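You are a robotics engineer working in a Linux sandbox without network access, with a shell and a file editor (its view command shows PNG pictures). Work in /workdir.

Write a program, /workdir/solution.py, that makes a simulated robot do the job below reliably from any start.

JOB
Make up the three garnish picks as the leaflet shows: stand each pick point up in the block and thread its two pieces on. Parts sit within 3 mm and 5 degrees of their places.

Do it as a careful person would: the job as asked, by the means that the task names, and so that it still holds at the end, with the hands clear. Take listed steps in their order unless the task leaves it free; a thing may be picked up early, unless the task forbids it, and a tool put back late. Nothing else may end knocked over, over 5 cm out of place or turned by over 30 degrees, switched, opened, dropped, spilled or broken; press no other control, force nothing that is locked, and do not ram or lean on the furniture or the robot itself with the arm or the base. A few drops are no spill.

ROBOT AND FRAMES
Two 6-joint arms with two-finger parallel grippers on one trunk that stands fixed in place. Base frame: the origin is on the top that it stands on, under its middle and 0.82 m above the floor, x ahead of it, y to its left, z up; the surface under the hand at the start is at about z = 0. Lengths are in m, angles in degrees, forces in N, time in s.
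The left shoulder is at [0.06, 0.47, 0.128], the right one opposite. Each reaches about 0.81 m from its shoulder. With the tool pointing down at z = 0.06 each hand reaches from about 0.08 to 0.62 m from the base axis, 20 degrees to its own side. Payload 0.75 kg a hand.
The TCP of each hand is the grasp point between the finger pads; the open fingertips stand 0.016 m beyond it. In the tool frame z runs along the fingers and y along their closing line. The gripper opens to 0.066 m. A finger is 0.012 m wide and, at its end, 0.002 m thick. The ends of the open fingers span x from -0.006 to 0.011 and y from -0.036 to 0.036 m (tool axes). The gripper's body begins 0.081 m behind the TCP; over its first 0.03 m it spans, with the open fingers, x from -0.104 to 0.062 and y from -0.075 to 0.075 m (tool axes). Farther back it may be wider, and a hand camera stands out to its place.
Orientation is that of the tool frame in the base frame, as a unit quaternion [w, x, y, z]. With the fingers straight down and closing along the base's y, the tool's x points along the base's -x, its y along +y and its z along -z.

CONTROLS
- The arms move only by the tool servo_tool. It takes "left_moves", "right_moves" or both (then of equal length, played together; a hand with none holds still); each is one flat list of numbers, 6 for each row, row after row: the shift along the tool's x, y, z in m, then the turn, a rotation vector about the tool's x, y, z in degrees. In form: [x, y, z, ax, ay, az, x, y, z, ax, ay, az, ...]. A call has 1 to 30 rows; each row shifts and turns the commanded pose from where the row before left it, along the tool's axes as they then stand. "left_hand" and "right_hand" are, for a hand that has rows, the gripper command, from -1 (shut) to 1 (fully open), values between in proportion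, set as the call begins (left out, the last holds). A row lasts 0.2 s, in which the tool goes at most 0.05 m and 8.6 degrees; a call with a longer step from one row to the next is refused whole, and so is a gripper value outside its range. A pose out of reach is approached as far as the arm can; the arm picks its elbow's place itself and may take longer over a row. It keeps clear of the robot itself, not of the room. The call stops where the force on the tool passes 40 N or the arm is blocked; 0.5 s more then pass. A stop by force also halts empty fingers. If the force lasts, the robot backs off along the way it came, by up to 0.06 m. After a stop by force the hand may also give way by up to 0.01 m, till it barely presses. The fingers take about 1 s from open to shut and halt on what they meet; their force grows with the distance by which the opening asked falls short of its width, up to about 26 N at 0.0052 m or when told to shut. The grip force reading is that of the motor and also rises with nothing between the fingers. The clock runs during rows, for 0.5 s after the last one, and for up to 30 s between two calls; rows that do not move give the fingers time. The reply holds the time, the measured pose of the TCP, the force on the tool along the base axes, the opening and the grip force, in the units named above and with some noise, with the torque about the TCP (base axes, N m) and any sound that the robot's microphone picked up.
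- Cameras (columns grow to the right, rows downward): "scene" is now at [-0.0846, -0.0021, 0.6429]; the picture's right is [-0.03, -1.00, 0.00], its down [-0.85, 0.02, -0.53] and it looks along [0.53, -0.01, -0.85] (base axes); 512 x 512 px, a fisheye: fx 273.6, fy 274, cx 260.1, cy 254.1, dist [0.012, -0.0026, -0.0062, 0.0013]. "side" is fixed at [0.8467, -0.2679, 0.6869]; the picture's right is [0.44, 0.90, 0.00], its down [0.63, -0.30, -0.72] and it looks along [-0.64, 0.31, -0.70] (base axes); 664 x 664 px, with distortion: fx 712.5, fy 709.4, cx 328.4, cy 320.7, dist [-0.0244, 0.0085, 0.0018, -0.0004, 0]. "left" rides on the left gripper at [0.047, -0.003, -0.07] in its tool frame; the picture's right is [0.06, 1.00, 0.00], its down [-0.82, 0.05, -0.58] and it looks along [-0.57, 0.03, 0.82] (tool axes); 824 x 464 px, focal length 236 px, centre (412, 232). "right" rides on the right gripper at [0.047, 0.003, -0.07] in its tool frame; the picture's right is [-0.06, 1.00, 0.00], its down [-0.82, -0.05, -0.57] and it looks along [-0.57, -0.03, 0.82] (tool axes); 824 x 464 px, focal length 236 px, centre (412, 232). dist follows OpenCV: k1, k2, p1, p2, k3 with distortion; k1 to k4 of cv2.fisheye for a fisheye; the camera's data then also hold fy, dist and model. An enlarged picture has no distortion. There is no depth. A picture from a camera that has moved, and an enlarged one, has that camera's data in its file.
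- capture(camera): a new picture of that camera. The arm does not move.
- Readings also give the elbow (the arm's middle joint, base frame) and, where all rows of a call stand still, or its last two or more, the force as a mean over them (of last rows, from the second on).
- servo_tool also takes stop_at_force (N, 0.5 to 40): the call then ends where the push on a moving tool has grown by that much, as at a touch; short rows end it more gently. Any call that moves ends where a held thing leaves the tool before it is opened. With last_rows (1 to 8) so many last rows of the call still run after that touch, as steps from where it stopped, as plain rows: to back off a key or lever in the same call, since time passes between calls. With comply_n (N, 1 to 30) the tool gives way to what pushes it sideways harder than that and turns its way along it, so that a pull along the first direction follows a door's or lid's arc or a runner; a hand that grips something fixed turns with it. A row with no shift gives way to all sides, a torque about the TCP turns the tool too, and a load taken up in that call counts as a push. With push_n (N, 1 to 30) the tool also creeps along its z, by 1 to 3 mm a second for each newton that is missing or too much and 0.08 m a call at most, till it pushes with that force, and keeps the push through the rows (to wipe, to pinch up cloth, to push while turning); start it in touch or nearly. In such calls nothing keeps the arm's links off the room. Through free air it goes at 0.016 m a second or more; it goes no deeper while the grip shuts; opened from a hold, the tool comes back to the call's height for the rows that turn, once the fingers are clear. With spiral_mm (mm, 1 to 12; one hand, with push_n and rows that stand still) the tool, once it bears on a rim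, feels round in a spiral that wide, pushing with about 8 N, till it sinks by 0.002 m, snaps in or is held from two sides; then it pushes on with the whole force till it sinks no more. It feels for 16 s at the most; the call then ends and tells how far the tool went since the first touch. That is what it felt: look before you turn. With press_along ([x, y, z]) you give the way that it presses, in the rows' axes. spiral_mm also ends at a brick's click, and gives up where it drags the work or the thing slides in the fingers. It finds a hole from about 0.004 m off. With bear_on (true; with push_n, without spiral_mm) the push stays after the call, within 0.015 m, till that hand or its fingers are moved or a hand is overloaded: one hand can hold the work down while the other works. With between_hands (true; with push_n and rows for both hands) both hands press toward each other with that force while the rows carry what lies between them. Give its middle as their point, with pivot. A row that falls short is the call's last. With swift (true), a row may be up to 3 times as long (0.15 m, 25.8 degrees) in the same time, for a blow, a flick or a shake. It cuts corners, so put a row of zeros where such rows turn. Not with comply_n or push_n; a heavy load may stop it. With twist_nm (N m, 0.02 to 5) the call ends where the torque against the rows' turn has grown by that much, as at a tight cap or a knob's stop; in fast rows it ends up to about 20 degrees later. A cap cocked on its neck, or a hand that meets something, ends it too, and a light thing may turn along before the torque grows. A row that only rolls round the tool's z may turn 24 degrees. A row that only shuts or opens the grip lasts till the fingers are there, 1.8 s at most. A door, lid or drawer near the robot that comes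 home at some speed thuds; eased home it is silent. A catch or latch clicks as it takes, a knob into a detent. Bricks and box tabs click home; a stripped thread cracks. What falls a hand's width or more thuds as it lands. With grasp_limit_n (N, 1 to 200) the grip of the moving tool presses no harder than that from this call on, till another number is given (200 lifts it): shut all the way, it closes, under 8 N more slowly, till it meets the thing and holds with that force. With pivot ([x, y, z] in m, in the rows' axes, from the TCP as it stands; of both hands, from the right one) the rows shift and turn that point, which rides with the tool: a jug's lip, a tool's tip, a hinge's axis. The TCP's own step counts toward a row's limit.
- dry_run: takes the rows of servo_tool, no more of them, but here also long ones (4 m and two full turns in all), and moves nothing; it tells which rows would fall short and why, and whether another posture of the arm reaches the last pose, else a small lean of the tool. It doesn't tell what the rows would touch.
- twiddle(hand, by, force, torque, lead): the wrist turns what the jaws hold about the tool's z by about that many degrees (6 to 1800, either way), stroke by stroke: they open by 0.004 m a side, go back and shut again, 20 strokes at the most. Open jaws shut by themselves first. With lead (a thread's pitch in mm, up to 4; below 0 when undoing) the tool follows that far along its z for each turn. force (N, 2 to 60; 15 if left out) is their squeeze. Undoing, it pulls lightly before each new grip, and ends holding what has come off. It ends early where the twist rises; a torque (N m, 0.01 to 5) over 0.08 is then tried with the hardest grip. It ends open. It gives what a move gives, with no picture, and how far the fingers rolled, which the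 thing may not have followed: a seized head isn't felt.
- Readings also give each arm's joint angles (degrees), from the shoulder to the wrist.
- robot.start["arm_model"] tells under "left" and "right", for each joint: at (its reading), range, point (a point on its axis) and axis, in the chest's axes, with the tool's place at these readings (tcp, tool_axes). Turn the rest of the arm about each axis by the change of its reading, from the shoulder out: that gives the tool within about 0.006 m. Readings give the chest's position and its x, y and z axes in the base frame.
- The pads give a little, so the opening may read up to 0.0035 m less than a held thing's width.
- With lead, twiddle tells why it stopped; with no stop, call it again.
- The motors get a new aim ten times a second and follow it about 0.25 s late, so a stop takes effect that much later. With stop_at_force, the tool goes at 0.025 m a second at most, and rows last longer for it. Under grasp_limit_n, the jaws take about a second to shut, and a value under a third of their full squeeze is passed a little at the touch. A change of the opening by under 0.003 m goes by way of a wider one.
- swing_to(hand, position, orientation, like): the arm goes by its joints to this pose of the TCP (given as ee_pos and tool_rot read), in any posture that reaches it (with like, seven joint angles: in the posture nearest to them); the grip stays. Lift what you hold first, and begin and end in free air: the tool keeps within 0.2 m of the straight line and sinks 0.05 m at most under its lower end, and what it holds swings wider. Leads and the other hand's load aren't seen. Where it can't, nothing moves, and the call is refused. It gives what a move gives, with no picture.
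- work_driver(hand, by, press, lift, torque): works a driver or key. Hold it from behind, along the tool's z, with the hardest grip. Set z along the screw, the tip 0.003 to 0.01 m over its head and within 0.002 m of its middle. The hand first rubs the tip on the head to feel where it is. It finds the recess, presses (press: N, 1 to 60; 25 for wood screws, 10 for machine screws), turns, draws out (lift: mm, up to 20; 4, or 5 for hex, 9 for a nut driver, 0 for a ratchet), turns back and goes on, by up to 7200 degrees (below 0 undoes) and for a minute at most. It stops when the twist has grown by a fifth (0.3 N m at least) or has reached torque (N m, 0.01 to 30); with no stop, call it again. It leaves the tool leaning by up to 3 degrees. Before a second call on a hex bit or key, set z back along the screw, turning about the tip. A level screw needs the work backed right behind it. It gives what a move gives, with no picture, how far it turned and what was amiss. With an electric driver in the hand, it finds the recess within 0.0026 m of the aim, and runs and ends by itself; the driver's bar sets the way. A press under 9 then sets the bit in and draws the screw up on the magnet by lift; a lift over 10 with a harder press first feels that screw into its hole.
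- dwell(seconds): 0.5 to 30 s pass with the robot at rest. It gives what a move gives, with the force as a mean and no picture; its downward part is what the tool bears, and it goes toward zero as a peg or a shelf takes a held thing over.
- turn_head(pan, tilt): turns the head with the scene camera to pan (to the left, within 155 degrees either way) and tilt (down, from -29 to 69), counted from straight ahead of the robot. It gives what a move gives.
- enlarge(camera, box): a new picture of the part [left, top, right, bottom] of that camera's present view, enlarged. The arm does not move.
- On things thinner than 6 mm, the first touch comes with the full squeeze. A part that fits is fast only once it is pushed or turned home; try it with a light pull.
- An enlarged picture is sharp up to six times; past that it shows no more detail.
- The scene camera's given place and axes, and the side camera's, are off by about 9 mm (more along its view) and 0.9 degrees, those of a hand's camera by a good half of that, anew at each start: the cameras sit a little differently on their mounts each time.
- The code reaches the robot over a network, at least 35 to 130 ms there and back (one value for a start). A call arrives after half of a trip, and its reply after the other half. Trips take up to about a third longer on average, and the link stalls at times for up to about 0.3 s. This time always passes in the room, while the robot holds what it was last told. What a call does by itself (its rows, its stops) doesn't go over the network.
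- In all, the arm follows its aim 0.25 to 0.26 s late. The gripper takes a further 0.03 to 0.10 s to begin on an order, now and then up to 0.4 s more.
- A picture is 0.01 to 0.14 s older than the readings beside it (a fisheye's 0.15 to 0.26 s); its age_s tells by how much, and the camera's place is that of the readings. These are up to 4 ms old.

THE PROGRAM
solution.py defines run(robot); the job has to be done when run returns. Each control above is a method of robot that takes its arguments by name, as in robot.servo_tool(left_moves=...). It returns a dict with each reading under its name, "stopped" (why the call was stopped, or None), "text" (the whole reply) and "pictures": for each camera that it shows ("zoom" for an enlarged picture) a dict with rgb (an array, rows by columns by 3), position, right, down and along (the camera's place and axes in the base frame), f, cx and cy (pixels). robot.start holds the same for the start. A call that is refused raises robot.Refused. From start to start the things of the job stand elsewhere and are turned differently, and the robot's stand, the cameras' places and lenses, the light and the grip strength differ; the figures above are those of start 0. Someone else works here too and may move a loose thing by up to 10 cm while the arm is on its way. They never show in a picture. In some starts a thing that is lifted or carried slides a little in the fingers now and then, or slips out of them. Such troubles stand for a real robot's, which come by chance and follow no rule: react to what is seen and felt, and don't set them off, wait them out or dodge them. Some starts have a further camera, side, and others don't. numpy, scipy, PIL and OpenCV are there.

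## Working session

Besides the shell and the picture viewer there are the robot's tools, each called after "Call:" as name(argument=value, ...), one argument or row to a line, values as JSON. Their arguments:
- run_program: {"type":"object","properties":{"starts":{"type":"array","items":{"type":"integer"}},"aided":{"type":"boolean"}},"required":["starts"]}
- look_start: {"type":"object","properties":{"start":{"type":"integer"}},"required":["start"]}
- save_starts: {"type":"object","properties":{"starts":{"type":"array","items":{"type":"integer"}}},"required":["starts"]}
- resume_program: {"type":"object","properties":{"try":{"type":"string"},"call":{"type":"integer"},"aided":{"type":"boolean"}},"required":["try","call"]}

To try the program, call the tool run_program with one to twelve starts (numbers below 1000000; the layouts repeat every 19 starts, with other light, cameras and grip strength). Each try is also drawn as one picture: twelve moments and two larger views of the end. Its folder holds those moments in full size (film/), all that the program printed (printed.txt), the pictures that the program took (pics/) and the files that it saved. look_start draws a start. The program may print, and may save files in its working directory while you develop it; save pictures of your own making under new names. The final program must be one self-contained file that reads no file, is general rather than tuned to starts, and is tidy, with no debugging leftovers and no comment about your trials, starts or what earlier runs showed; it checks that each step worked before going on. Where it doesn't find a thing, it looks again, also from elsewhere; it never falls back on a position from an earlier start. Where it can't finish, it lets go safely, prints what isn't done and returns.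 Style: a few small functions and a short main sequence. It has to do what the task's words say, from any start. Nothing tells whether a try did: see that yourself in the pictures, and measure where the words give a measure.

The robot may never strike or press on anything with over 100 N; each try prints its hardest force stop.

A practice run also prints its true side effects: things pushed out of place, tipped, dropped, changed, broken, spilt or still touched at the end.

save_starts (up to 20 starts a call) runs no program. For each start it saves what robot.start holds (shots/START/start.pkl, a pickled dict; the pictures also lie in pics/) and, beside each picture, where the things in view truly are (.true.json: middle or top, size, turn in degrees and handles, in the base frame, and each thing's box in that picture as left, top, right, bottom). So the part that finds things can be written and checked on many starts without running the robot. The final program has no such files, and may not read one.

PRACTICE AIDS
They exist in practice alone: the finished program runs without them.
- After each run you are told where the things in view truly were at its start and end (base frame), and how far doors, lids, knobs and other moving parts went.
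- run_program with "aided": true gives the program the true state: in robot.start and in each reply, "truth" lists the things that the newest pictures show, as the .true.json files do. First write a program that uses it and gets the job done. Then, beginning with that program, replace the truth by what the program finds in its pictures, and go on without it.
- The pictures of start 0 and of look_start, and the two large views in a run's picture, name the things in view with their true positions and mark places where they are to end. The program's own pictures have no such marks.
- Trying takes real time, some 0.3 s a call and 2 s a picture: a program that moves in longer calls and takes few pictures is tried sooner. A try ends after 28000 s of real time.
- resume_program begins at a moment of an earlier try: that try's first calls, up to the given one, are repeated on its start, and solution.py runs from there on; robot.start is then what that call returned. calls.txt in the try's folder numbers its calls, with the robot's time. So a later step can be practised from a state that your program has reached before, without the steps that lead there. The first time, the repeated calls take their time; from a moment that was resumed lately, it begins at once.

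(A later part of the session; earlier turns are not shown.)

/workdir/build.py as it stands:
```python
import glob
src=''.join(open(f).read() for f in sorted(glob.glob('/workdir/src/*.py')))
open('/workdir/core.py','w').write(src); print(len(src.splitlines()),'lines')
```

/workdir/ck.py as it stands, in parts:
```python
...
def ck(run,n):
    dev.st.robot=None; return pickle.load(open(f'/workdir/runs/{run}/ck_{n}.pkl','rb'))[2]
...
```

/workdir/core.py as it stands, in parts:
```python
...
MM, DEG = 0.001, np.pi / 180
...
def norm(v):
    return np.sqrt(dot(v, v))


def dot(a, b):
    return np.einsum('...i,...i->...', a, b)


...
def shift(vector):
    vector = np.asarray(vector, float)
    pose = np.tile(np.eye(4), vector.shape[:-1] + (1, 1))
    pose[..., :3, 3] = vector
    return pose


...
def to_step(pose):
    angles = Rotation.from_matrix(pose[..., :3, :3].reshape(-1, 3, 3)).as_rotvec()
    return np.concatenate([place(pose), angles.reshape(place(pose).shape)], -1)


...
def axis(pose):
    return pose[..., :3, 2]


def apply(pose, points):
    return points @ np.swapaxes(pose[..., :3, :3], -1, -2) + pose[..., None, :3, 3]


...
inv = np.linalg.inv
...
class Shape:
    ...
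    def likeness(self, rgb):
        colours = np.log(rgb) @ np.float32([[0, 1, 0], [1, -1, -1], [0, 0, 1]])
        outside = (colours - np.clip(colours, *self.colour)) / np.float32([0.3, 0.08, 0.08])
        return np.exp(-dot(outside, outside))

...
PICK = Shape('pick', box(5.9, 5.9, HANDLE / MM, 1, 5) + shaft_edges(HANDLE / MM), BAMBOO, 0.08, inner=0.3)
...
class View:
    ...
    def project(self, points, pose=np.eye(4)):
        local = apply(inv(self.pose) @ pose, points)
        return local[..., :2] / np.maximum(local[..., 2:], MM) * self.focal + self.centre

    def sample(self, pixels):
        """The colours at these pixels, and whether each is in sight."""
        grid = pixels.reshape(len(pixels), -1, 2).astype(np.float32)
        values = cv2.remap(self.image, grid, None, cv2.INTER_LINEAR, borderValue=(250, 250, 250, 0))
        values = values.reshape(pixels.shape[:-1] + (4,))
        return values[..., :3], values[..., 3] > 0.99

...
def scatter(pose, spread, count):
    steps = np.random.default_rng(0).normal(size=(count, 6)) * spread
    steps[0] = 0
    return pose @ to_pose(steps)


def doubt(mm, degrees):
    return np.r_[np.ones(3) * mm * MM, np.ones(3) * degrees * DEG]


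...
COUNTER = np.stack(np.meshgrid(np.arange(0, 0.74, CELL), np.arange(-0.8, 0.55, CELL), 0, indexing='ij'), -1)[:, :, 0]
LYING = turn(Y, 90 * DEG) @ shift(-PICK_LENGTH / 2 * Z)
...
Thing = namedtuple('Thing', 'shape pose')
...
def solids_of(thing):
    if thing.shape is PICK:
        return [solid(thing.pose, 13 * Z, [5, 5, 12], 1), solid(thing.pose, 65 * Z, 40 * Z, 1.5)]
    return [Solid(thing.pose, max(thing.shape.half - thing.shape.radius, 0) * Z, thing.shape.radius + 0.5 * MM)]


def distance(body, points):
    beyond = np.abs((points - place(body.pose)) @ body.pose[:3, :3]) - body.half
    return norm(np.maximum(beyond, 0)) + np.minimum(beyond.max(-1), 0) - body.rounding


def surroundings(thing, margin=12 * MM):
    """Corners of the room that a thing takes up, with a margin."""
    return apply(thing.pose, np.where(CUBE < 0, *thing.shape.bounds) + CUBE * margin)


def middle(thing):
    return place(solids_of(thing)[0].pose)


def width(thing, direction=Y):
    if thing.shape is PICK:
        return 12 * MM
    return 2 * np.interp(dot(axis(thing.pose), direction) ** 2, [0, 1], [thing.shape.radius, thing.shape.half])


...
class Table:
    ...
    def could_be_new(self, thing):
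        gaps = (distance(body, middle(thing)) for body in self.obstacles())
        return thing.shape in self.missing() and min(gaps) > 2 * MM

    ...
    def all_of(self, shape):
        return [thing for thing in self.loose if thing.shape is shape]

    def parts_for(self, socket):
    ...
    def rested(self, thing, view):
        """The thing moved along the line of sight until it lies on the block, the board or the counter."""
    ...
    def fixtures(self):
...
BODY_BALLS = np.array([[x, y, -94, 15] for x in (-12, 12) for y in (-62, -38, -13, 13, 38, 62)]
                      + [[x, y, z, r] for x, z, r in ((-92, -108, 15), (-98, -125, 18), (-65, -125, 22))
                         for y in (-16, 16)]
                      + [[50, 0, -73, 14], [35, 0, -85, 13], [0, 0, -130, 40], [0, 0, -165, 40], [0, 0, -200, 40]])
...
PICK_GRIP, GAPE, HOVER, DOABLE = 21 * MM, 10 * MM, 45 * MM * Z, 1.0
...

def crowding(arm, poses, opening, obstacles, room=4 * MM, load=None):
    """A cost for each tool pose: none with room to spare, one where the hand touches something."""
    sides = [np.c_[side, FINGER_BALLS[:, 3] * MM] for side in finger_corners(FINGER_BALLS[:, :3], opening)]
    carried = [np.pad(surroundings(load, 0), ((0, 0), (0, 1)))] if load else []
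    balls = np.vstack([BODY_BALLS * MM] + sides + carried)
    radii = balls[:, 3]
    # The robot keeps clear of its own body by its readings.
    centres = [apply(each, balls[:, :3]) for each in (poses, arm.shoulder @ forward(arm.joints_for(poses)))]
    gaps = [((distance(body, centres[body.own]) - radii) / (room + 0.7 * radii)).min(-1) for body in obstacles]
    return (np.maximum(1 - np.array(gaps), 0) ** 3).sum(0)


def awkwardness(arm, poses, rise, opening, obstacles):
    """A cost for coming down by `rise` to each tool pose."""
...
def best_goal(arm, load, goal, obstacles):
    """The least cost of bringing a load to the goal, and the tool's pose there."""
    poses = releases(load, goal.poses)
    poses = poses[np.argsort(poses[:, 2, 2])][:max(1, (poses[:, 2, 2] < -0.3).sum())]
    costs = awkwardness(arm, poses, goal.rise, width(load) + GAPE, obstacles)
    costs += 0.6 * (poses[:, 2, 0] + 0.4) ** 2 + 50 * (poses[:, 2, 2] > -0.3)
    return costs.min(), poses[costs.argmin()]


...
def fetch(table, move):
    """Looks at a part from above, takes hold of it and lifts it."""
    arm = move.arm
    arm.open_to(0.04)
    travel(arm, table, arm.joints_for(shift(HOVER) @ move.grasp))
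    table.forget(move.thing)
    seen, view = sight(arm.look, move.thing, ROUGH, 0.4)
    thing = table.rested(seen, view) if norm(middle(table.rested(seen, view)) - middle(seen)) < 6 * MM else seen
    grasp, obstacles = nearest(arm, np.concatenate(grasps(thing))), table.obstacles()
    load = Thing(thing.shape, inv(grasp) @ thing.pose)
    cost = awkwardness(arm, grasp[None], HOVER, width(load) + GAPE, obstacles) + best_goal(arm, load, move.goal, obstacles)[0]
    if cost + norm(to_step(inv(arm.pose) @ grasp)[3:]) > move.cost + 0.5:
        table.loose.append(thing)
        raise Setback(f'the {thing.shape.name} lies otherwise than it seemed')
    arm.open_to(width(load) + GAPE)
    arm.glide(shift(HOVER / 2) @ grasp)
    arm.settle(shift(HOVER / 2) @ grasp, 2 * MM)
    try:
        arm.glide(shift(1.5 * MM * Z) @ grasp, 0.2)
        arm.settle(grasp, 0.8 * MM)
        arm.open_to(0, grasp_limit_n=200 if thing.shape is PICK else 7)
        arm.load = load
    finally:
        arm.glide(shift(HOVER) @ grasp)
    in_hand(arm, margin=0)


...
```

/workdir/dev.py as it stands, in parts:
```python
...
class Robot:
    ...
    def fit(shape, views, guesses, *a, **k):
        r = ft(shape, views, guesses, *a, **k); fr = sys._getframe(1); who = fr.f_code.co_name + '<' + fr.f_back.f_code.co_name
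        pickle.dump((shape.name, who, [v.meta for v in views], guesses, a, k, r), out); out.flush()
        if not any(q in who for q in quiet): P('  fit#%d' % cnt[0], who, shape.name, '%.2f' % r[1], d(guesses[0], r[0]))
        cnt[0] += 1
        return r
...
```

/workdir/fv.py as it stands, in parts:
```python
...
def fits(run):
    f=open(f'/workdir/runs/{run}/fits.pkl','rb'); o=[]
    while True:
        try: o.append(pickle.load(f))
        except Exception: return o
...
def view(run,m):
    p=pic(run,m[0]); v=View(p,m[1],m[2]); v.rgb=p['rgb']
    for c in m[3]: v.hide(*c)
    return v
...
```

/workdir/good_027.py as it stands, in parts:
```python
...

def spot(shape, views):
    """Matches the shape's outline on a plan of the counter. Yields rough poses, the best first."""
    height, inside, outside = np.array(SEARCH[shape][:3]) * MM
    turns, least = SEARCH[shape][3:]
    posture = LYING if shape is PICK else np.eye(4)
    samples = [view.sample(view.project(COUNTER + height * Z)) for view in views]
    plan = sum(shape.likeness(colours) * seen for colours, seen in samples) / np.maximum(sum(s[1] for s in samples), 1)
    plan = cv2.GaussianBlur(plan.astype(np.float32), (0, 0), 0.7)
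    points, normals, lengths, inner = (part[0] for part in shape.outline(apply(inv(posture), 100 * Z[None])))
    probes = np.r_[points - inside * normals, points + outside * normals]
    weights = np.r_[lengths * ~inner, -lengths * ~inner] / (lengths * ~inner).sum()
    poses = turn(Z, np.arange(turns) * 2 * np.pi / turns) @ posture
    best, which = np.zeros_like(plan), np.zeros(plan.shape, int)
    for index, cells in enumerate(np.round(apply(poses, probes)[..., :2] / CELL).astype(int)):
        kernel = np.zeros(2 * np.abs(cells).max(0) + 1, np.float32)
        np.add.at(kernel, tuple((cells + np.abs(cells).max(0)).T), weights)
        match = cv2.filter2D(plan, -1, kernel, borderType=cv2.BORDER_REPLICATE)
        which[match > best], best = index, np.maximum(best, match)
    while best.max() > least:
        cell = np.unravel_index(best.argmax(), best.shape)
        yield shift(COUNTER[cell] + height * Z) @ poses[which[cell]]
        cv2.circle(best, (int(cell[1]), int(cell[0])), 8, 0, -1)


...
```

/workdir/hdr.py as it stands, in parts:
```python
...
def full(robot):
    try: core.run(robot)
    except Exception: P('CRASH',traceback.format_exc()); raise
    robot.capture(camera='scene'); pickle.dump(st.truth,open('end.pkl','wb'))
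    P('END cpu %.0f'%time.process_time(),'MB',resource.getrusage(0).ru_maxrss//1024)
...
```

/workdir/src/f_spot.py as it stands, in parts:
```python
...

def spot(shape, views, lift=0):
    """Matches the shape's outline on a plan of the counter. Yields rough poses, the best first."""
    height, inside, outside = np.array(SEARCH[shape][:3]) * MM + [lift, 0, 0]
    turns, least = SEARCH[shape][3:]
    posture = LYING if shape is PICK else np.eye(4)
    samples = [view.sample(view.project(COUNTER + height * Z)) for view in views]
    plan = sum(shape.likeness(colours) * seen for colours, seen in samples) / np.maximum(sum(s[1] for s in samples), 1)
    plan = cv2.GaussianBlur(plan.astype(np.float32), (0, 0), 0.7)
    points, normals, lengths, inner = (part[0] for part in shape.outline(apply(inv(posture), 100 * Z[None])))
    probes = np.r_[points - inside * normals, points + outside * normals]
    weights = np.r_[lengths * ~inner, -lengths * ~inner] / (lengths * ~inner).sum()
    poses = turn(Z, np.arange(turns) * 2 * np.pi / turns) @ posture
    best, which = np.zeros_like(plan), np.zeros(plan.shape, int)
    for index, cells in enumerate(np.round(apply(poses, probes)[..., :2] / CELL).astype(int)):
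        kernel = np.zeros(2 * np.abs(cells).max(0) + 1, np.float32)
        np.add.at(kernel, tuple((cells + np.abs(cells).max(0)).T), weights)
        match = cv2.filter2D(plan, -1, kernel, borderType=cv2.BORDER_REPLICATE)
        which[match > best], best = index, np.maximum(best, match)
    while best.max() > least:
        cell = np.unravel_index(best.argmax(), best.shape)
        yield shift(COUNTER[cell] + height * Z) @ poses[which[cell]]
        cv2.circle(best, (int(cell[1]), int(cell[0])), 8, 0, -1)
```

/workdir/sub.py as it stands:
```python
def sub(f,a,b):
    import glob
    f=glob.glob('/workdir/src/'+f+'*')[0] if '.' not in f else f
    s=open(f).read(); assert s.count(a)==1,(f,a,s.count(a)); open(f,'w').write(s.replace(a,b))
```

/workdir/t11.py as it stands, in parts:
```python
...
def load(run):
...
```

```bash
cd /workdir && cat src/g_arm.py; cat hdr.py drop.py sub.py offl.py t22.py; cat a4.txt | head -30
```

```text
# ---- The arms ----

class Setback(Exception):
    """A step did not work and has to be tried afresh."""


@contextmanager
def blaming(record, suspect):
    """Notes the suspect if the step fails, so that the next try goes another way."""
    try:
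        yield
    except Setback:
        record.append(suspect)
        raise


def snap(robot, camera, box=None):
    if box is None:
        return robot.capture(camera=camera)['pictures'][camera]
    return robot.enlarge(camera=camera, box=box)['pictures']['zoom']


def box_around(pixels, picture, most):
    """The part of a picture that holds these pixels, to be enlarged `most` times at most."""
    size = np.array(picture['rgb'].shape[1::-1])
    low, high = np.clip(pixels.min(0), 0, size), np.clip(pixels.max(0), 0, size)
    half = size / 2 * np.clip(((high - low) / size).max(), 1 / most, 1)
    middle = np.clip((low + high) / 2, half, size - half)
    return np.r_[middle - half, middle + half].round().astype(int).tolist()


class Arm:
    """One arm with its camera. Poses are true ones: the errors of the readings are measured and taken out."""

    def __init__(self, robot, side):
        self.robot, self.side, self.lens = robot, side, robot.start['pictures'][side]
        self.base = self.shoulder = shift([0.06, 0.47 if side == 'left' else -0.47, 0.128])
        self.offsets, self.cast, self.load = np.zeros(6), np.ones(3), None
        self.lags, self.failures = [], []
        self.read(robot.start)
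        self.mount = self.listed_mount = inv(self.pose) @ camera_pose(self.lens)
        self.rest_at(self.joints)

    def read(self, reply):
        listed = shift(reply[self.side + '_ee_pos'])
        listed[:3, :3] = Rotation.from_quat(np.roll(reply[self.side + '_tool_rot'], -1)).as_matrix()
        self.joints, self.opening = inverse(inv(self.shoulder) @ listed), reply[self.side + '_grip_width']
        self.posture = [float(value) for value in reply[self.side + '_joint angles']]

    @property
    def pose(self):
        return self.pose_at(self.joints)

    def pose_at(self, joints):
        return self.base @ forward(joints + self.offsets)

    def joints_for(self, pose):
        return inverse(inv(self.base) @ pose) - self.offsets

    def leeway(self, pose):
        """How far the joints stay from their ends at this pose; below zero it is out of reach."""
        joints = self.joints_for(pose)
        return (np.minimum(joints - JOINT_RANGE[0], JOINT_RANGE[1] - joints) / [1, 1, 1.6, 1, 1, 1]).min(-1)

    def send(self, aims, **options):
        """Leads the motors' aim through these joint angles, one row each."""
        for first in range(0, len(aims), 30):
            part = np.vstack([self.aim, aims[first:first + 30]])
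            rows = to_step(inv(forward(part[:-1])) @ forward(part[1:])) / np.repeat([1, DEG], 3)
            reply = self.robot.servo_tool(**{self.side + '_moves': rows.ravel().tolist()}, **options)
            self.read(reply)
            self.aim = part[-1]
            if reply['stopped'] or 'push_n' in options:
                self.rest_at(self.joints)
            if reply['stopped']:
                self.load = None if 'left the tool' in reply['stopped'] else self.load
                raise Setback(f"the {self.side} arm was stopped: {reply['stopped']}")

    def rest_at(self, joints):
        """Gives the motors their aim outright; rows can only shift it."""
        self.aim = joints + self.lag(joints, 0)
        pose = self.shoulder @ forward(self.aim)
        orientation = np.roll(Rotation.from_matrix(pose[:3, :3]).as_quat(), 1).tolist()
        with suppress(self.robot.Refused):
            self.read(self.robot.swing_to(hand=self.side, position=place(pose).tolist(), orientation=orientation,
                                          like=self.posture))

    def loads(self, joints, way):
        """For each joint: one, the lever of the hand's weight, and the way it turns."""
        heights = (forward(joints + np.vstack([np.zeros(6), 1e-4 * np.eye(6)])) @ shift(-0.12 * Z))[:, 2, 3]
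        return np.c_[np.ones(6), (heights[1:] - heights[0]) / 1e-4 / 0.2, way * np.ones(6)]

    def lag(self, joints, way):
        """How far the joints rest behind their aim from sag and friction, learnt from the moves so far."""
        matrix, vector = np.tile(np.diag([0.02, 0.02, 1]), (6, 1, 1)), np.outer(FRICTION, Z)
        for age, (then, loads, lag) in enumerate(reversed(self.lags)):
            weighted = loads * loads[:, 2:] ** 4 * 0.95 ** age / (1 + (norm((then - joints)[:5]) / (30 * DEG)) ** 2)
            matrix, vector = matrix + weighted[..., None] * loads[:, None], vector + weighted * lag[:, None]
        return dot(np.linalg.solve(matrix, vector[..., None])[..., 0], self.loads(joints, way))

    def follow(self, path, pace=1.0):
        """Runs along a finely divided path of joint angles through free air."""
        steps = to_step(inv(forward(path[:-1])) @ forward(path[1:]))
        effort = np.max([norm(steps[:, :3]) / 0.03, norm(steps[:, 3:]) / (6 * DEG),
                         np.abs(np.diff(path, axis=0)).max(1) / (7 * DEG)], 0) / pace + 1e-9
        marks = np.linspace(0, 1, int(1.25 * effort.sum()) + 3)
        marks = (marks - 0.04 * np.sin(2 * np.pi * marks)) * effort.sum()
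        rows = np.array([np.interp(marks, np.r_[0, effort.cumsum()], joint) for joint in path.T]).T
        last = rows[-1] - rows[max(0, len(rows) - 5)]
        way = np.tanh(last / (0.15 * DEG))
        blend = np.minimum(np.arange(len(rows)) / 2, 1)[:, None]
        aims = rows + (1 - blend) * (self.aim - rows[0]) + blend * self.lag(rows[-1], way)
        self.send(np.vstack([aims[1:], aims[-1] + WAKE, [aims[-1]] * 5]))
        self.lags.append((rows[-1], self.loads(rows[-1], way), self.aim - self.joints))

    def swing_to(self, joints):
        self.follow(np.linspace(self.joints, joints, 40))

    def glide(self, pose, pace=0.4):
        """Goes straight to a pose."""
        for _ in range(2):
            step = to_step(inv(self.pose) @ pose)
            self.follow(self.joints_for(self.pose @ to_pose(np.linspace(0 * step, step, 20))), pace)
            if norm(place(self.pose - pose)) < 8 * MM:
                return
            self.lags.pop()
            self.rest_at(self.joints)
        raise Setback(f'the {self.side} hand is held up on its way')

    def settle(self, pose, within, point=0 * Z):
        """Nudges the joints through their friction until a point of the tool is that close to its place."""
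        goal, trim, before, gain = self.joints_for(pose), 0, 0, 0.85
        for attempt in range(12):
            if norm(place((self.pose - pose) @ shift(point))) < within * (1 + attempt / 10):
                return
            way = np.tanh((goal - self.joints) / (0.04 * DEG))
            gain = np.where(way * before < -0.9, 0.75 * gain, gain)
            trim, before = np.where(way * before > 0, trim + 0.8 * (goal - self.joints), 0), way
            aim = goal + self.lag(goal, gain * way) + trim.clip(-DEG, DEG)
            self.send([aim + WAKE] + [aim] * 5)
        self.rest_at(self.joints)
        raise Setback(f'the {self.side} hand does not come to its place')

    def open_to(self, width, **options):
        self.send([self.aim] * 7, **{self.side + '_hand': float(np.clip(width / 0.033 - 1, -1, 1))}, **options)

    def look(self, points=None, most=4):
        """A view from the hand, enlarged around the given points, with the fingers ruled out."""
        box = None
        if points is not None:
            box = box_around(View(self.lens, self.pose @ self.mount, self.cast).project(points), self.lens, most)
        picture = snap(self.robot, self.side, box)
        self.joints = inverse(inv(self.shoulder) @ camera_pose(picture) @ inv(self.listed_mount))
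        view = View(picture, self.pose @ self.mount, self.cast)
        for corners in finger_corners(FINGER, self.opening - 0.6 * MM) + finger_corners(KNUCKLE, self.opening):
            view.hide(corners, self.pose)
        return view

    def find_mount(self):
        """Measures the camera's tint, and where it sits on the hand from how it sees the fingers."""
        picture = snap(self.robot, self.side)
        self.cast = colour_cast(picture)
        pose, share = fit(fingers(self.opening), [View(picture, self.listed_mount, self.cast)],
                          scatter(np.eye(4), doubt(6, 0), 100), 5 * MM, doubt(10, 0.3))
        if share < 0.45:
            raise Setback(f'the {self.side} camera does not make out its fingers')
        self.mount = inv(pose) @ self.listed_mount

    def calibrate(self, sightings, block, mount):
        """Fits the base, the joints' zeros and the camera's mount to sightings of the block. Gives their misfits."""
        joints, seen = map(np.array, zip(*sightings))
        scale = np.r_[doubt(8, 0.8), np.ones(6) * 2 * DEG, doubt(1, 0.2)]

        def misfit(values):
            base, self.offsets, camera = (values * scale).reshape(3, 6)
            self.base, self.mount = self.shoulder @ to_pose(base), mount @ to_pose(camera)
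            errors = to_step(inv(block) @ self.pose_at(joints) @ self.mount @ seen) / doubt(0.3, 0.2)
            return np.r_[errors.ravel(), values]
        return norm(misfit(least_squares(misfit, np.zeros(18), loss='soft_l1').x)[:-18].reshape(-1, 6))
import sys; sys.path.insert(0,'/workdir')
import dev, core; from dev import P,st,d,truth
dev.install()
from core import *
import pickle,time,resource,traceback
dev.after(Arm,'calibrate',lambda r,a,*k: len(r)>7 and P('cal',r,d(a.shoulder,a.base),a.offsets/DEG))
dev.after(Arm,'settle',lambda r,a,p,*k: P('settle',(place(a.pose)-place(p))*1e3,d(p,a.pose)[3:]))
dev.after(Arm,'glide',lambda r,a,p,*k: P('glide',(place(a.pose)-place(p))*1e3,d(p,a.pose)[3:]))
dev.after(Arm,'open_to',lambda r,a,w,**k: P('open %.1f -> %.1f'%(w*1e3,a.opening*1e3)))
_lags=open('lags.pkl','wb')
dev.after(Arm,'follow',lambda r,a,path,*k: (pickle.dump((st.n,a.side,path[[0,-1]],a.aim,a.joints,a.lags[-1],k),_lags),_lags.flush()))
dev.after(core,'next_move',lambda r,*a: P('NEXT',r[0],r[1].arm.side,r[1].thing.shape.name,'%.2f'%r[1].cost,place(r[1].thing.pose),None if r[1].grasp is None else round(np.arcsin(-r[1].grasp[2,0])/DEG)))
dev.after(core,'relay',lambda r,*a: r and P('RELAY',r.arm.side,'%.2f'%r.cost))
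dev.after(core,'carry',lambda r,a,*k: P('carry tilt %.0f'%(angle(axis(r),-Z)/DEG),a.joints/DEG))
dev.after(core,'stand',lambda r,a,t,k: P('STOOD',place(inv(t.block@seat(k,0))@a.pose@a.load.pose)*1e3))
dev.after(core,'in_hand',lambda r,a,**k: P('load',place(a.load.pose)*1e3,axis(a.load.pose)))
_adv=core.advance
def advance(arms,table):
    dev.save(table.done,arms,table); _adv(arms,table)
core.advance=advance
def full(robot):
    try: core.run(robot)
    except Exception: P('CRASH',traceback.format_exc()); raise
    robot.capture(camera='scene'); pickle.dump(st.truth,open('end.pkl','wb'))
    P('END cpu %.0f'%time.process_time(),'MB',resource.getrusage(0).ru_maxrss//1024)
_rest=Arm.rest_at
def rest_at(a,j):
    before=a.pose; n=st.n; _rest(a,j)
    if norm(j-PARKED)>.01 or st.n==n: P('rest_at',st.n-n,(place(a.pose)-place(before))*1e3)
Arm.rest_at=rest_at
rng=np.random.default_rng(dev.startno()); _carry=core.carry; dropped=set()
chosen=set(rng.choice(3,2,replace=False))|{3+rng.integers(6)}
def carry(a,t,g):
    n=sum(t.done)
    if n in chosen and n not in dropped:
        dropped.add(n); f=a.follow; u=rng.uniform(.2,1)
        def follow(path,*k):
            del a.follow; f(path[:int(u*len(path))],*k); P('DROP',a.load.shape.name,place(a.pose)); a.load=None; a.open_to(.035); a.open_to(0)
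            a.robot.capture(camera='scene'); raise Setback('the test drop %d'%n)
        a.follow=follow
    try: return _carry(a,t,g)
    finally: a.__dict__.pop('follow',None)
core.carry=carry
def run(robot): full(dev.Robot(robot))
def sub(f,a,b):
    import glob
    f=glob.glob('/workdir/src/'+f+'*')[0] if '.' not in f else f
    s=open(f).read(); assert s.count(a)==1,(f,a,s.count(a)); open(f,'w').write(s.replace(a,b))
from fv import *
N={'green olive':GREEN,'black olive':BLACK,'pitted cherry':CHERRY,'pearl onion':ONION}
class R: pass
Arm.rest_at=lambda s,a: None
def setup(s):
    r=R(); r.start=pickle.load(open(f'shots/{s}/start.pkl','rb')); arms=[Arm(r,h) for h in('left','right')]
    T={}
    for f in glob.glob(f'shots/{s}/pics/*.true.json'):
        j=json.load(open(f)); j=j if isinstance(j,list) else j.get('things',j)
        for x in j: T[x['name'],tuple(x['centre'])]=x
    t=Table.__new__(Table); t.known={}; t.loose=[]; t.done=[0,0,0]
    for x in T.values():
        n=x['name']; p=shift(x['centre'])@turn(Z,x.get('yaw',0)*DEG)
        if n=='pick block': t.known[BLOCK]=turn(Y,0)@shift(x['centre'])@turn(Y,-x['tilt']*DEG*np.sign(.29-x['centre'][0]))@turn(Z,x['yaw']*DEG)@shift(.0186*Z)
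        elif 'board' in n: t.known[BOARD]=p@shift(-.005*Z)
        elif 'leaflet' in n: t.known[LEAFLET]=p@shift([0,-.105,-.093])
        elif n=='bamboo pick': t.loose.append(Thing(PICK,p@turn(Z,np.pi/2)@LYING))
        elif n in N: t.loose.append(Thing(N[n],p@turn(X,x['tilt']*DEG)))
    t.known[GLASS]=shift([.245,t.known[BOARD][1,3]-.51,.092])
    return arms,t
if __name__=='__main__':
  for s in map(int,sys.argv[1:]):
    arms,t=setup(s); o=[]; t0=time.time()
    while min(t.done)<3:
        try: k,m=next_move(arms,t)
        except ValueError: o.append('missing'); break
        if m.cost>.7 and m.grasp is not None:
            ob=t.obstacles(m.thing); L=Thing(m.thing.shape,inv(m.grasp)@m.thing.pose); c,g=best_goal(m.arm,L,m.goal,ob)
            print('   ',m.thing.shape.name,place(m.thing.pose),'grasp',m.arm.joints_for(m.grasp)/DEG,[(i,round(float(crowding(m.arm,m.grasp,width(L)+.012,[b])),2)) for i,b in enumerate(ob) if crowding(m.arm,m.grasp,width(L)+.012,[b])>.05],'goal %.2f'%c,m.arm.joints_for(g)/DEG,[(i,round(float(crowding(m.arm,g,width(L)+.01,[b])),2)) for i,b in enumerate(ob) if crowding(m.arm,g,width(L)+.01,[b])>.05])
        o.append('%d%s%.2f/%s'%(k,m.arm.side[0],m.cost,'-' if m.grasp is None else '%d'%round(np.arcsin(-m.grasp[2,0])/DEG))); t.forget(m.thing); t.done[k]+=1
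    print(s,*o,'%.0fs'%(time.time()-t0),flush=True)
from ck import *
PICK.colour[0,0]=4.6
for run,n in (('030_start28',272),('030_start36',247),('030_start28',582),('030_start36',649)):
    a,t=ck(run,n); t.loose=[]; F=[]
    f=open(f'runs/{run}/fits.pkl','rb')
    while True:
        x=pickle.load(f)
        if x[2][0][0]>n: break
        if len(x[2])==6: F=x
    views=[View(dict(pickle.load(open(f'runs/{run}/my/{m[0]}.pkl','rb')),rgb=cv2.imread(f'runs/{run}/my/{m[0]}.png')[...,::-1]),m[1],m[2]) for m in F[2]]
    for lift in (0,.036):
        print(run,n,lift)
        for i,p in enumerate(islice(spot(PICK,views,lift),12)):
            g=t.rested(Thing(PICK,p),views[0]); ok=t.could_be_new(g)
            if ok and middle(g)[2]>.03:
                sp=doubt(3,2); p2,s=fit(PICK,[t.block_view],scatter(g.pose,np.minimum(1.5*sp,doubt(2,8)),60),3*MM,sp)
                print('  ',i,(middle(g)*1e3).round(),round(heading(axis(p))/DEG),'%.2f'%s,(middle(Thing(PICK,p2))*1e3).round())
0 0l0.25/-20 1l0.11/-40 2l0.11/-40 0l0.04/20 2r0.08/10 1r0.08/10 0r0.05/30 1r0.09/10 2l0.46/-20 12s
1 0l0.10/-30 1l0.11/-30 2l0.07/-40 0l0.00/30 1l0.06/0 2l0.06/0 0l0.00/20 2l0.00/20 1r0.42/40 11s
2 1l0.27/-20 0l0.11/-40 2l0.11/-40 0l0.00/20 1l0.08/10 2r0.08/10 2l0.01/20 0l0.03/30 1l0.11/20 12s
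3 0l0.14/-30 1l0.11/-40 2l0.19/-20 0l0.00/20 1r0.08/10 2l0.09/10 0l0.01/20 2r0.04/20 1r0.26/-30 11s
4 0l0.18/-40 1l0.36/-50 2r0.42/-30 1r0.07/10 2r0.25/20 0r0.42/-20 0r0.05/20 1r0.07/10 2r0.45/-30 12s
5 0l0.07/-40 1l0.07/-40 2l0.07/-40 0r0.00/30 2r0.15/20 1r0.16/-10 0r0.00/20 2l0.01/10 1r0.16/-10 13s
6 0l0.10/-40 1l0.15/-40 2l0.17/-30 0l0.00/20 1r0.06/-30 2r0.14/20 2l0.00/20 1l0.29/-20 0r0.40/-40 12s
7 0l0.25/-20 1l0.11/-40 2l0.11/-40 0l0.00/20 1r0.05/20 2r0.08/10 0r0.01/30 2r0.05/20 1r0.09/10 12s
8 0l0.18/-50 1l0.21/-40 2l0.30/-40 0r0.02/20 1r0.11/10 2r0.11/0 2r0.03/20 0r0.03/20 1r0.16/10 12s
9 1l0.13/-40 0r0.25/-20 2r0.26/-30 0r0.04/20 1r0.08/10 2r0.92/-30 0l0.02/30 2r0.11/0 1r0.38/30 13s
10 0l0.24/-20 1l0.11/-40 2l0.11/-40 0l0.01/20 1l0.11/10 2r0.12/0 2r0.01/20 0l0.05/40 1r0.13/20 12s
11 1l0.11/-40 2l0.28/-20 0l0.11/-40 2r0.08/10 1l0.09/10 0r0.15/50 0r0.06/30 1r0.11/20 2r0.51/-20 11s
12 1l50.21/-20 0l0.51/-30 2l50.24/-40 0r0.01/20 2r0.08/10 1r0.10/20 2r0.02/20 0r0.03/20 1r0.15/30 14s
13 0l0.27/-20 1l0.11/-40 2l0.11/-40 1l0.07/0 0r0.08/40 2r0.09/10 2r0.03/20 0r0.09/30 1l0.10/20 11s
14 0l0.17/-30 1l0.11/-40 2l0.11/-40 0r0.03/20 1r0.09/10 2r0.09/10 0r0.04/20 2r0.05/20 1r0.58/-20 12s
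15 0l0.26/-20 1l0.11/-40 2l0.11/-40 0l0.00/20 1r0.08/10 2r0.09/10 0l0.02/20 1l0.09/10 2r0.42/-40 11s
16 0l0.12/-40 1l0.11/-40 2l0.31/-30 0r0.01/20 1r0.08/10 2r0.10/0 0r0.05/20 2r0.08/20 1r0.17/20 12s
17 0l0.25/-20 1l0.11/-40 2l0.11/-40 0l0.01/20 2r0.08/10 1l0.09/10 0l0.02/20 2l0.40/-40 1r0.74/-20 10s
18 0l0.14/-30 1l0.14/-30 2l0.14/-30 0l0.01/20 1r0.08/10 2r0.10/10 0r0.04/20 1r0.08/10 2r0.44/-20 11s
```

```bash
cd /workdir && export OPENBLAS_NUM_THREADS=1 && cat > ed8.py <<'EOF'
from sub import sub
sub('f_','def spot(shape, views, lift=0):','def spot(shape, views):')
sub('f_',' * MM + [lift, 0, 0]',' * MM')
sub('f_','''    posture = LYING if shape is PICK else np.eye(4)
    samples = [view.sample(view.project(COUNTER + height * Z)) for view in views]
    plan = sum(shape.likeness(colours) * seen for colours, seen in samples) / np.maximum(sum(s[1] for s in samples), 1)
''','''    posture, dimming = (LYING, 0.3) if shape is PICK else (np.eye(4), 1)  # Dimmed, dark wood cannot pass for bamboo.
    colours, seen = map(np.array, zip(*(view.sample(view.project(COUNTER + height * Z)) for view in views)))
    plan = (shape.likeness(dimming * colours) * seen).sum(0) / np.maximum(seen.sum(0), 1)
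''')
sub('i_','''    carried = [np.pad(surroundings(load, 0), ((0, 0), (0, 1)))] if load else []
    balls = np.vstack([BODY_BALLS * MM] + sides + carried)
''','''    balls = np.vstack([BODY_BALLS * MM, *sides, *map(balls_along, solids_of(load) if load else [])])
''')
sub('i_','''def crowding(arm,''','''def balls_along(body):
    centres = apply(body.pose, np.linspace(-1, 1, 7)[:, None] * body.half * Z)
    return np.c_[centres, np.full(7, body.half[0] + body.rounding)]


def crowding(arm,''')
sub('i_','''    costs += 0.6 * (poses[:, 2, 0] + 0.4) ** 2 + 50 * (poses[:, 2, 2] > -0.3)''','''    costs += 0.6 * (poses[:, 2, 0] + 0.4) ** 2 + (np.maximum(poses[:, 2, 2] + 0.6, 0) / 0.2) ** 4''')
sub('j_','''    cost = awkwardness(arm, grasp[None], HOVER, width(load) + GAPE, obstacles) + best_goal(arm, load, move.goal, obstacles)[0]
    if cost + norm(to_step(inv(arm.pose) @ grasp)[3:]) > move.cost + 0.5:''','''    cost = awkwardness(arm, grasp[None], HOVER, width(load) + GAPE, obstacles)
    cost += best_goal(arm, load, move.goal, obstacles)[0] + norm(to_step(inv(arm.pose) @ grasp)[3:])
    if cost > move.cost + 0.5:''')
sub('h_','''        return [thing for thing in self.loose if thing.shape is shape]
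''','''        """The loose parts of a kind. Any that lie on the block are in the way and go first."""
        things = [thing for thing in self.loose if thing.shape is shape]
        return [thing for thing in things if distance(self.fixtures()[2], middle(thing) - 15 * MM * Z) < 0] or things
''')
EOF
python ed8.py && python build.py && cat ck.py fv.py | head -60; ls runs | tail -40 | tr '\n' ' '; nproc
```

```text
1174 lines
from fv import *
import dev
def ck(run,n):
    dev.st.robot=None; return pickle.load(open(f'/workdir/runs/{run}/ck_{n}.pkl','rb'))[2]
def lags(run):
    f=open(f'/workdir/runs/{run}/lags.pkl','rb'); o=[]
    while True:
        try: o.append(pickle.load(f))
        except Exception: return o
"""fv.py RUN [-r] [-sSIZE] fit#...  (RUN:fit also): draw fits; -r refit with current core"""
from dv import *
import core; from core import *
SH={s.name:s for s in vars(core).values() if isinstance(s,Shape)}
def fits(run):
    f=open(f'/workdir/runs/{run}/fits.pkl','rb'); o=[]
    while True:
        try: o.append(pickle.load(f))
        except Exception: return o
def pic(run,i):
    p=pickle.load(open(f'/workdir/runs/{run}/my/{i}.pkl','rb')); p['rgb']=cv2.imread(f'/workdir/runs/{run}/my/{i}.png')[...,::-1].copy(); return p
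def view(run,m):
    p=pic(run,m[0]); v=View(p,m[1],m[2]); v.rgb=p['rgb']
    for c in m[3]: v.hide(*c)
    return v
if __name__=='__main__':
    ims=[];lab=[];size=400;re=False;full=False
    for a in sys.argv[1:]:
        if a=='-r': re=True; continue
        if a=='-f': full=True; continue
        if a[:2]=='-s': size=int(a[2:]); continue
        if 'start' in a: run=a; F=fits(run); continue
        name,who,metas,g,ar,k,r=F[int(a)]; vs=[view(run,m) for m in metas]; sh=SH[name]
        if re: r2=fit(sh,vs,g,*ar,**k); print(a,r[1],r2[1],to_step(inv(r[0])@r2[0])/doubt(1,1)); r=r2
        for v in vs:
            if v.sample(v.project(sh.points,r[0])[None])[1].mean()<.25 and len(vs)>3: continue
            im=draw(v.rgb,v,sh,r[0],None if full else size)
            if full: im=cv2.resize(im,None,fx=size/im.shape[1],fy=size/im.shape[1],interpolation=cv2.INTER_AREA)
            ims.append(im); lab.append('%s#%s %s %.2f'%(run[9:],a,who.split('<')[-1],r[1]))
    sheet(ims,'v/m.png',min(len(ims),1650//size),labels=lab)
025_start96 026_start100 026_start103 026_start105 026_start110 026_start115 026_start119 026_start61 026_start62 026_start65 026_start77 026_start81 026_start96 027_start107 027_start134 028_start101 028_start102 028_start104 028_start106 028_start108 028_start109 028_start111 028_start138 028_start153 028_start157 028_start172 028_start176 029_start138 030_start0 030_start12 030_start2 030_start27 030_start28 030_start3 030_start33 030_start36 030_start39 030_start4 030_start6 030_start7 2
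```

```bash
cd /workdir && export OPENBLAS_NUM_THREADS=1 && cat > t24.py <<'EOF'
from fv import *
import os,inspect
src=inspect.getsource(core.spot).replace('def spot(shape, views)','def spot2(shape, views, dim)').replace('(LYING, 0.3)','(LYING, dim)').replace('yield shift(COUNTER[cell] + height * Z) @ poses[which[cell]]','yield shift(COUNTER[cell] + height * Z) @ poses[which[cell]], best.max()')
exec(src)
for run in sorted(os.listdir('runs')):
    if run[:3] not in sys.argv[1:] or not os.path.exists(f'runs/{run}/fits.pkl'): continue
    f=open(f'runs/{run}/fits.pkl','rb'); F=None; picks=[]
    while len(picks)<3:
        x=pickle.load(f)
        if len(x[2])==6:
            if picks: break
            F=x
        if x[0]=='pick' and x[6][1]>.55: picks.append(x[6][0])
    try: views=[view(run,m) for m in F[2]]
    except Exception as e: print(run,'nopics'); continue
    o=[]
    for dim in (1,.3):
        L=list(islice(spot2(PICK,views,dim),12)); s=''
        for p,b in L[:7]:
            ok=any(norm((middle(Thing(PICK,p))-middle(Thing(PICK,q)))[:2])<.012 and dot(axis(p),axis(q))>.9 for q in picks)
            s+=('*' if ok else ' ')+'%02d'%(b*100)+' '
        o.append(s.ljust(28))
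    print(run[:3],run[9:].ljust(3),len(picks),'|'.join(o),flush=True)
EOF
(timeout 550 python t24.py 025 026 > o1.txt 2>&1 &) ; timeout 550 python t24.py 028 030 > o2.txt 2>&1; sleep 5; cat o1.txt o2.txt
```

```text
025 58  3 *81 *78 *76  59  58  55  53 |*68 *65 *65  61  56  56  51 
025 60  3 *75 *75 *74  54  53  52  52 |*73 *72 *70  57  54  52  51 
025 61  2  75 *73 *73  55  54  52  51 | 74 *74 *72  54  54  54  54 
025 62  3 *77 *75 *74  55  53  52  51 |*73 *73 *72  56  55  55  54 
025 65  3 *76 *75 *75  55  54  53  52 |*73 *73 *73  60  55  54  53 
025 66  1 *75  75  74  56  55  54  53 |*75  75  74  60  56  54  54 
025 68  3 *71 *70 *68  55  53  53  50 |*69 *68 *66  60  55  54  53 
025 71  3 *72 *71 *71  54  52  52  50 |*71 *70 *69  61  56  56  54 
025 72  3 *75 *74 *71  55  54  54  54 |*65 *65 *64  57  55  55  53 
025 77  3 *75 *75 *73  53  52  51  51 |*67 *65 *64  60  57  56  53 
025 81  3 *77 *77 *74  55  54  54  53 |*70 *70 *70  58  55  53  52 
025 96  3 *73 *73 *73  54  53  52  51 |*71 *71 *69  61  56  55  52 
026 100 3 *80 *80 *80  59  57  56  56 |*77 *76 *74  57  57  54  53 
026 103 3 *78 *74 *73  54  52  52  52 |*75 *73 *72  56  56  53  53 
026 105 3 *68 *67 *67  57  54  54  50 |*69 *68 *68  59  57  55  53 
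026 110 3 *75 *74 *73  54  53  51  50 |*73 *73 *69  55  54  54  53 
026 115 3 *74 *73 *72  54  51  51  51 |*73 *73 *71  59  55  54  53 
026 119 3 *82 *81 *76  58  57  55  55 |*79 *76 *73  58  57  56  55 
026 61  3 *76 *74 *74  53  52  51  51 |*76 *73 *73  56  53  53  53 
026 62  3 *77 *75 *74  55  54  52  51 |*73 *73 *72  56  55  55  54 
026 65  3 *76 *75 *75  55  54  53  52 |*73 *73 *73  60  55  54  53 
026 77  3 *73 *71 *67  53  52  51  51 |*66 *66 *65  60  57  56  52 
026 81  3 *77 *77 *76  55  54  54  53 |*70 *70 *70  59  55  55  51 
026 96  3 *74 *74 *73  54  53  52  51 |*71 *71 *69  60  55  54  54 
028 101 3 *83 *82 *82  61  60  57  57 |*79 *77 *75  57  57  56  56 
028 102 3 *79 *79 *76  57  57  54  53 |*70 *70 *69  58  53  53  53 
028 104 3 *77 *77 *76  54  53  52  52 |*77 *76 *76  59  54  53  52 
028 106 3 *72 *71 *70  56  54  52  50 |*71 *70 *69  55  54  53  53 
028 108 3 *74 *72 *71  53  52  52  50 |*64 *63 *63  58  55  54  54 
028 109 3 *78 *77 *77  54  53  52  52 |*78 *75 *75  58  54  53  53 
028 111 1 *76  76  76  54  53  53  51 | 72 *69  68  59  53  51  51 
028 138 3 *74 *74 *73  54  53  51  51 |*75 *74 *71  58  56  54  54 
028 153 3 *72 *72 *70  53  53  53  52 |*68 *68 *67  56  54  52  51 
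028 157 3 *81 *77 *77  59  55  55  53 |*75 *74 *73  55  54  54  53 
028 172 3 *72 *71 *71  53  52  51  51 |*68 *67 *65  61  57  57  52 
028 176 3 *75 *74 *73  52  52  51  51 |*71 *71 *70  55  51  50  49 
030 0   3 *73 *70 *69  53  52  52  51 |*66 *65 *64  58  57  56  53 
030 12  3 *69 *69 *69  54  53  53  52 |*70 *69 *69  58  54  54  54 
030 2   3 *81 *79 *76  59  57  55  53 |*71 *71 *69  57  57  56  51 
030 27  3 *79 *78 *75  56  56  55  52 |*76 *76 *73  57  55  54  54 
030 28  3 *79 *79 *77  55  55  54  54 |*79 *79 *77  57  56  55  54 
030 3   3 *75 *74 *73  54  53  53  51 |*74 *73 *70  55  54  53  50 
030 33  2  76 *76 *75  52  51  51  51 |*73 *72  71  61  55  55  55 
030 36  3 *77 *76 *75  55  54  54  53 |*69 *65 *62  58  53  53  49 
030 39  3 *74 *74 *74  53  52  52  51 |*68 *64  60 *59  56  55  51 
030 4   1 *77  76  75  53  52  52  51 | 69 *69  65  58  56  56  53 
030 6   3 *74 *74 *74  52  51  51  51 |*74 *73 *73  59  56  55  55 
030 7   3 *74 *74 *74  53  52  51  51 |*76 *75 *72  56  55  55  53 
```

```bash
cd /workdir && export OPENBLAS_NUM_THREADS=1 && cat > t25.py <<'EOF'
from ck import *
import os,inspect
src=inspect.getsource(core.spot).replace('def spot(shape, views)','def spot2(shape, views, dim)').replace('(LYING, 0.3)','(LYING, dim)').replace('yield shift(COUNTER[cell] + height * Z) @ poses[which[cell]]','yield shift(COUNTER[cell] + height * Z) @ poses[which[cell]], best.max()')
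exec(src)
for run,n in (('030_start28',272),('030_start36',247),('030_start28',582),('030_start36',649)):
    a,t=ck(run,n); t.loose=[]; F=[]
    f=open(f'runs/{run}/fits.pkl','rb')
    while True:
        x=pickle.load(f)
        if x[2][0][0]>n: break
        if len(x[2])==6: F=x
    views=[view(run,m) for m in F[2]]
    for dim in (1,.5,.4,.3):
        o=[]
        for i,(p,b) in enumerate(islice(spot2(PICK,views,dim),25)):
            g=t.rested(Thing(PICK,p),views[0]); ok=t.could_be_new(g)
            if ok and len(o)<6:
                s=''
                if middle(g)[2]>.03:
                    sp=doubt(3,2); p2,s=fit(PICK,[t.block_view],scatter(g.pose,np.minimum(1.5*sp,doubt(2,8)),60),3*MM,sp); s='B%.2f'%s
                o.append('%s%d %s'%((middle(g)[:2]*1e3).round().astype(int),b*100,s))
        print(run[9:],n,dim,*o)
EOF
python t25.py
```

```text
28 272 1 [339 -82]37 B0.25 [ 339 -201]34 B0.24 [ 466 -234]34  [ 304 -174]34 B0.37 [ 341 -178]33 B0.26 [ 339 -175]33 B0.26
28 272 0.5 [339 -82]37 B0.25 [ 339 -201]35 B0.24 [ 304 -174]34 B0.37 [ 466 -234]34  [ 339 -175]33 B0.26 [ 446 -231]32 
28 272 0.4 [ 305 -111]45 B0.50 [ 305 -170]38 B0.36 [ 444 -231]37  [ 466 -234]34  [ 316 -225]32 B0.27 [ 314 -208]31 B0.29
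28 272 0.3 [ 305 -111]64 B0.50 [ 316 -216]46 B0.28 [ 443 -226]45  [ 301 -168]44 B0.35 [303 -94]43 B0.32 [ 306 -126]41 B0.31
36 247 1 [248 209]74  [232 207]54  [353 209]51  [214 207]40  [369 207]40  [198 203]32 
36 247 0.5 [246 209]74  [230 207]53  [353 209]51  [369 207]40  [212 207]39  [321  59]39 B0.54
36 247 0.4 [246 209]73  [321  61]56 B0.55 [230 207]52  [353 209]51  [303 -44]44 B0.31 [369 207]40 
36 247 0.3 [248 209]67  [321  61]61 B0.55 [230 209]49  [353 209]46  [303 -44]45 B0.31 [324  76]39 B0.33
28 582 1 [339 -83]37 B0.25 [ 339 -212]35 B0.22 [ 466 -234]34  [ 334 -254]34 B0.29 [ 461 -326]34  [ 339 -175]33 B0.25
28 582 0.5 [339 -83]37 B0.25 [ 313 -241]35 B0.41 [ 438 -316]35  [ 339 -203]35 B0.25 [ 466 -234]34  [ 304 -174]34 B0.37
28 582 0.4 [ 305 -111]45 B0.50 [ 312 -245]45 B0.41 [ 440 -318]42  [ 299 -237]39 B0.29 [ 301 -168]38 B0.36 [ 444 -231]37 
28 582 0.3 [ 305 -111]64 B0.50 [ 312 -245]55 B0.41 [ 440 -318]46  [ 316 -216]46 B0.28 [ 443 -226]45  [ 299 -237]44 B0.29
36 649 1 [299  89]34 B0.37 [467 126]34  [328  95]33 B0.31 [276 -91]28  [ 245 -795]28  [ 260 -809]28 
36 649 0.5 [323  54]42 B0.52 [323  36]38 B0.27 [304 -50]37 B0.29 [296  83]34 B0.41 [467 126]34  [450 127]33 
36 649 0.4 [325  59]56 B0.53 [306 -44]50 B0.32 [325  44]41 B0.35 [298 -64]39 B0.26 [331  74]39 B0.31 [296  83]39 B0.41
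36 649 0.3 [325  59]65 B0.53 [306 -44]53 B0.32 [294  83]44 B0.41 [449 122]43  [325  44]42 B0.35 [303 -61]39 B0.27
```

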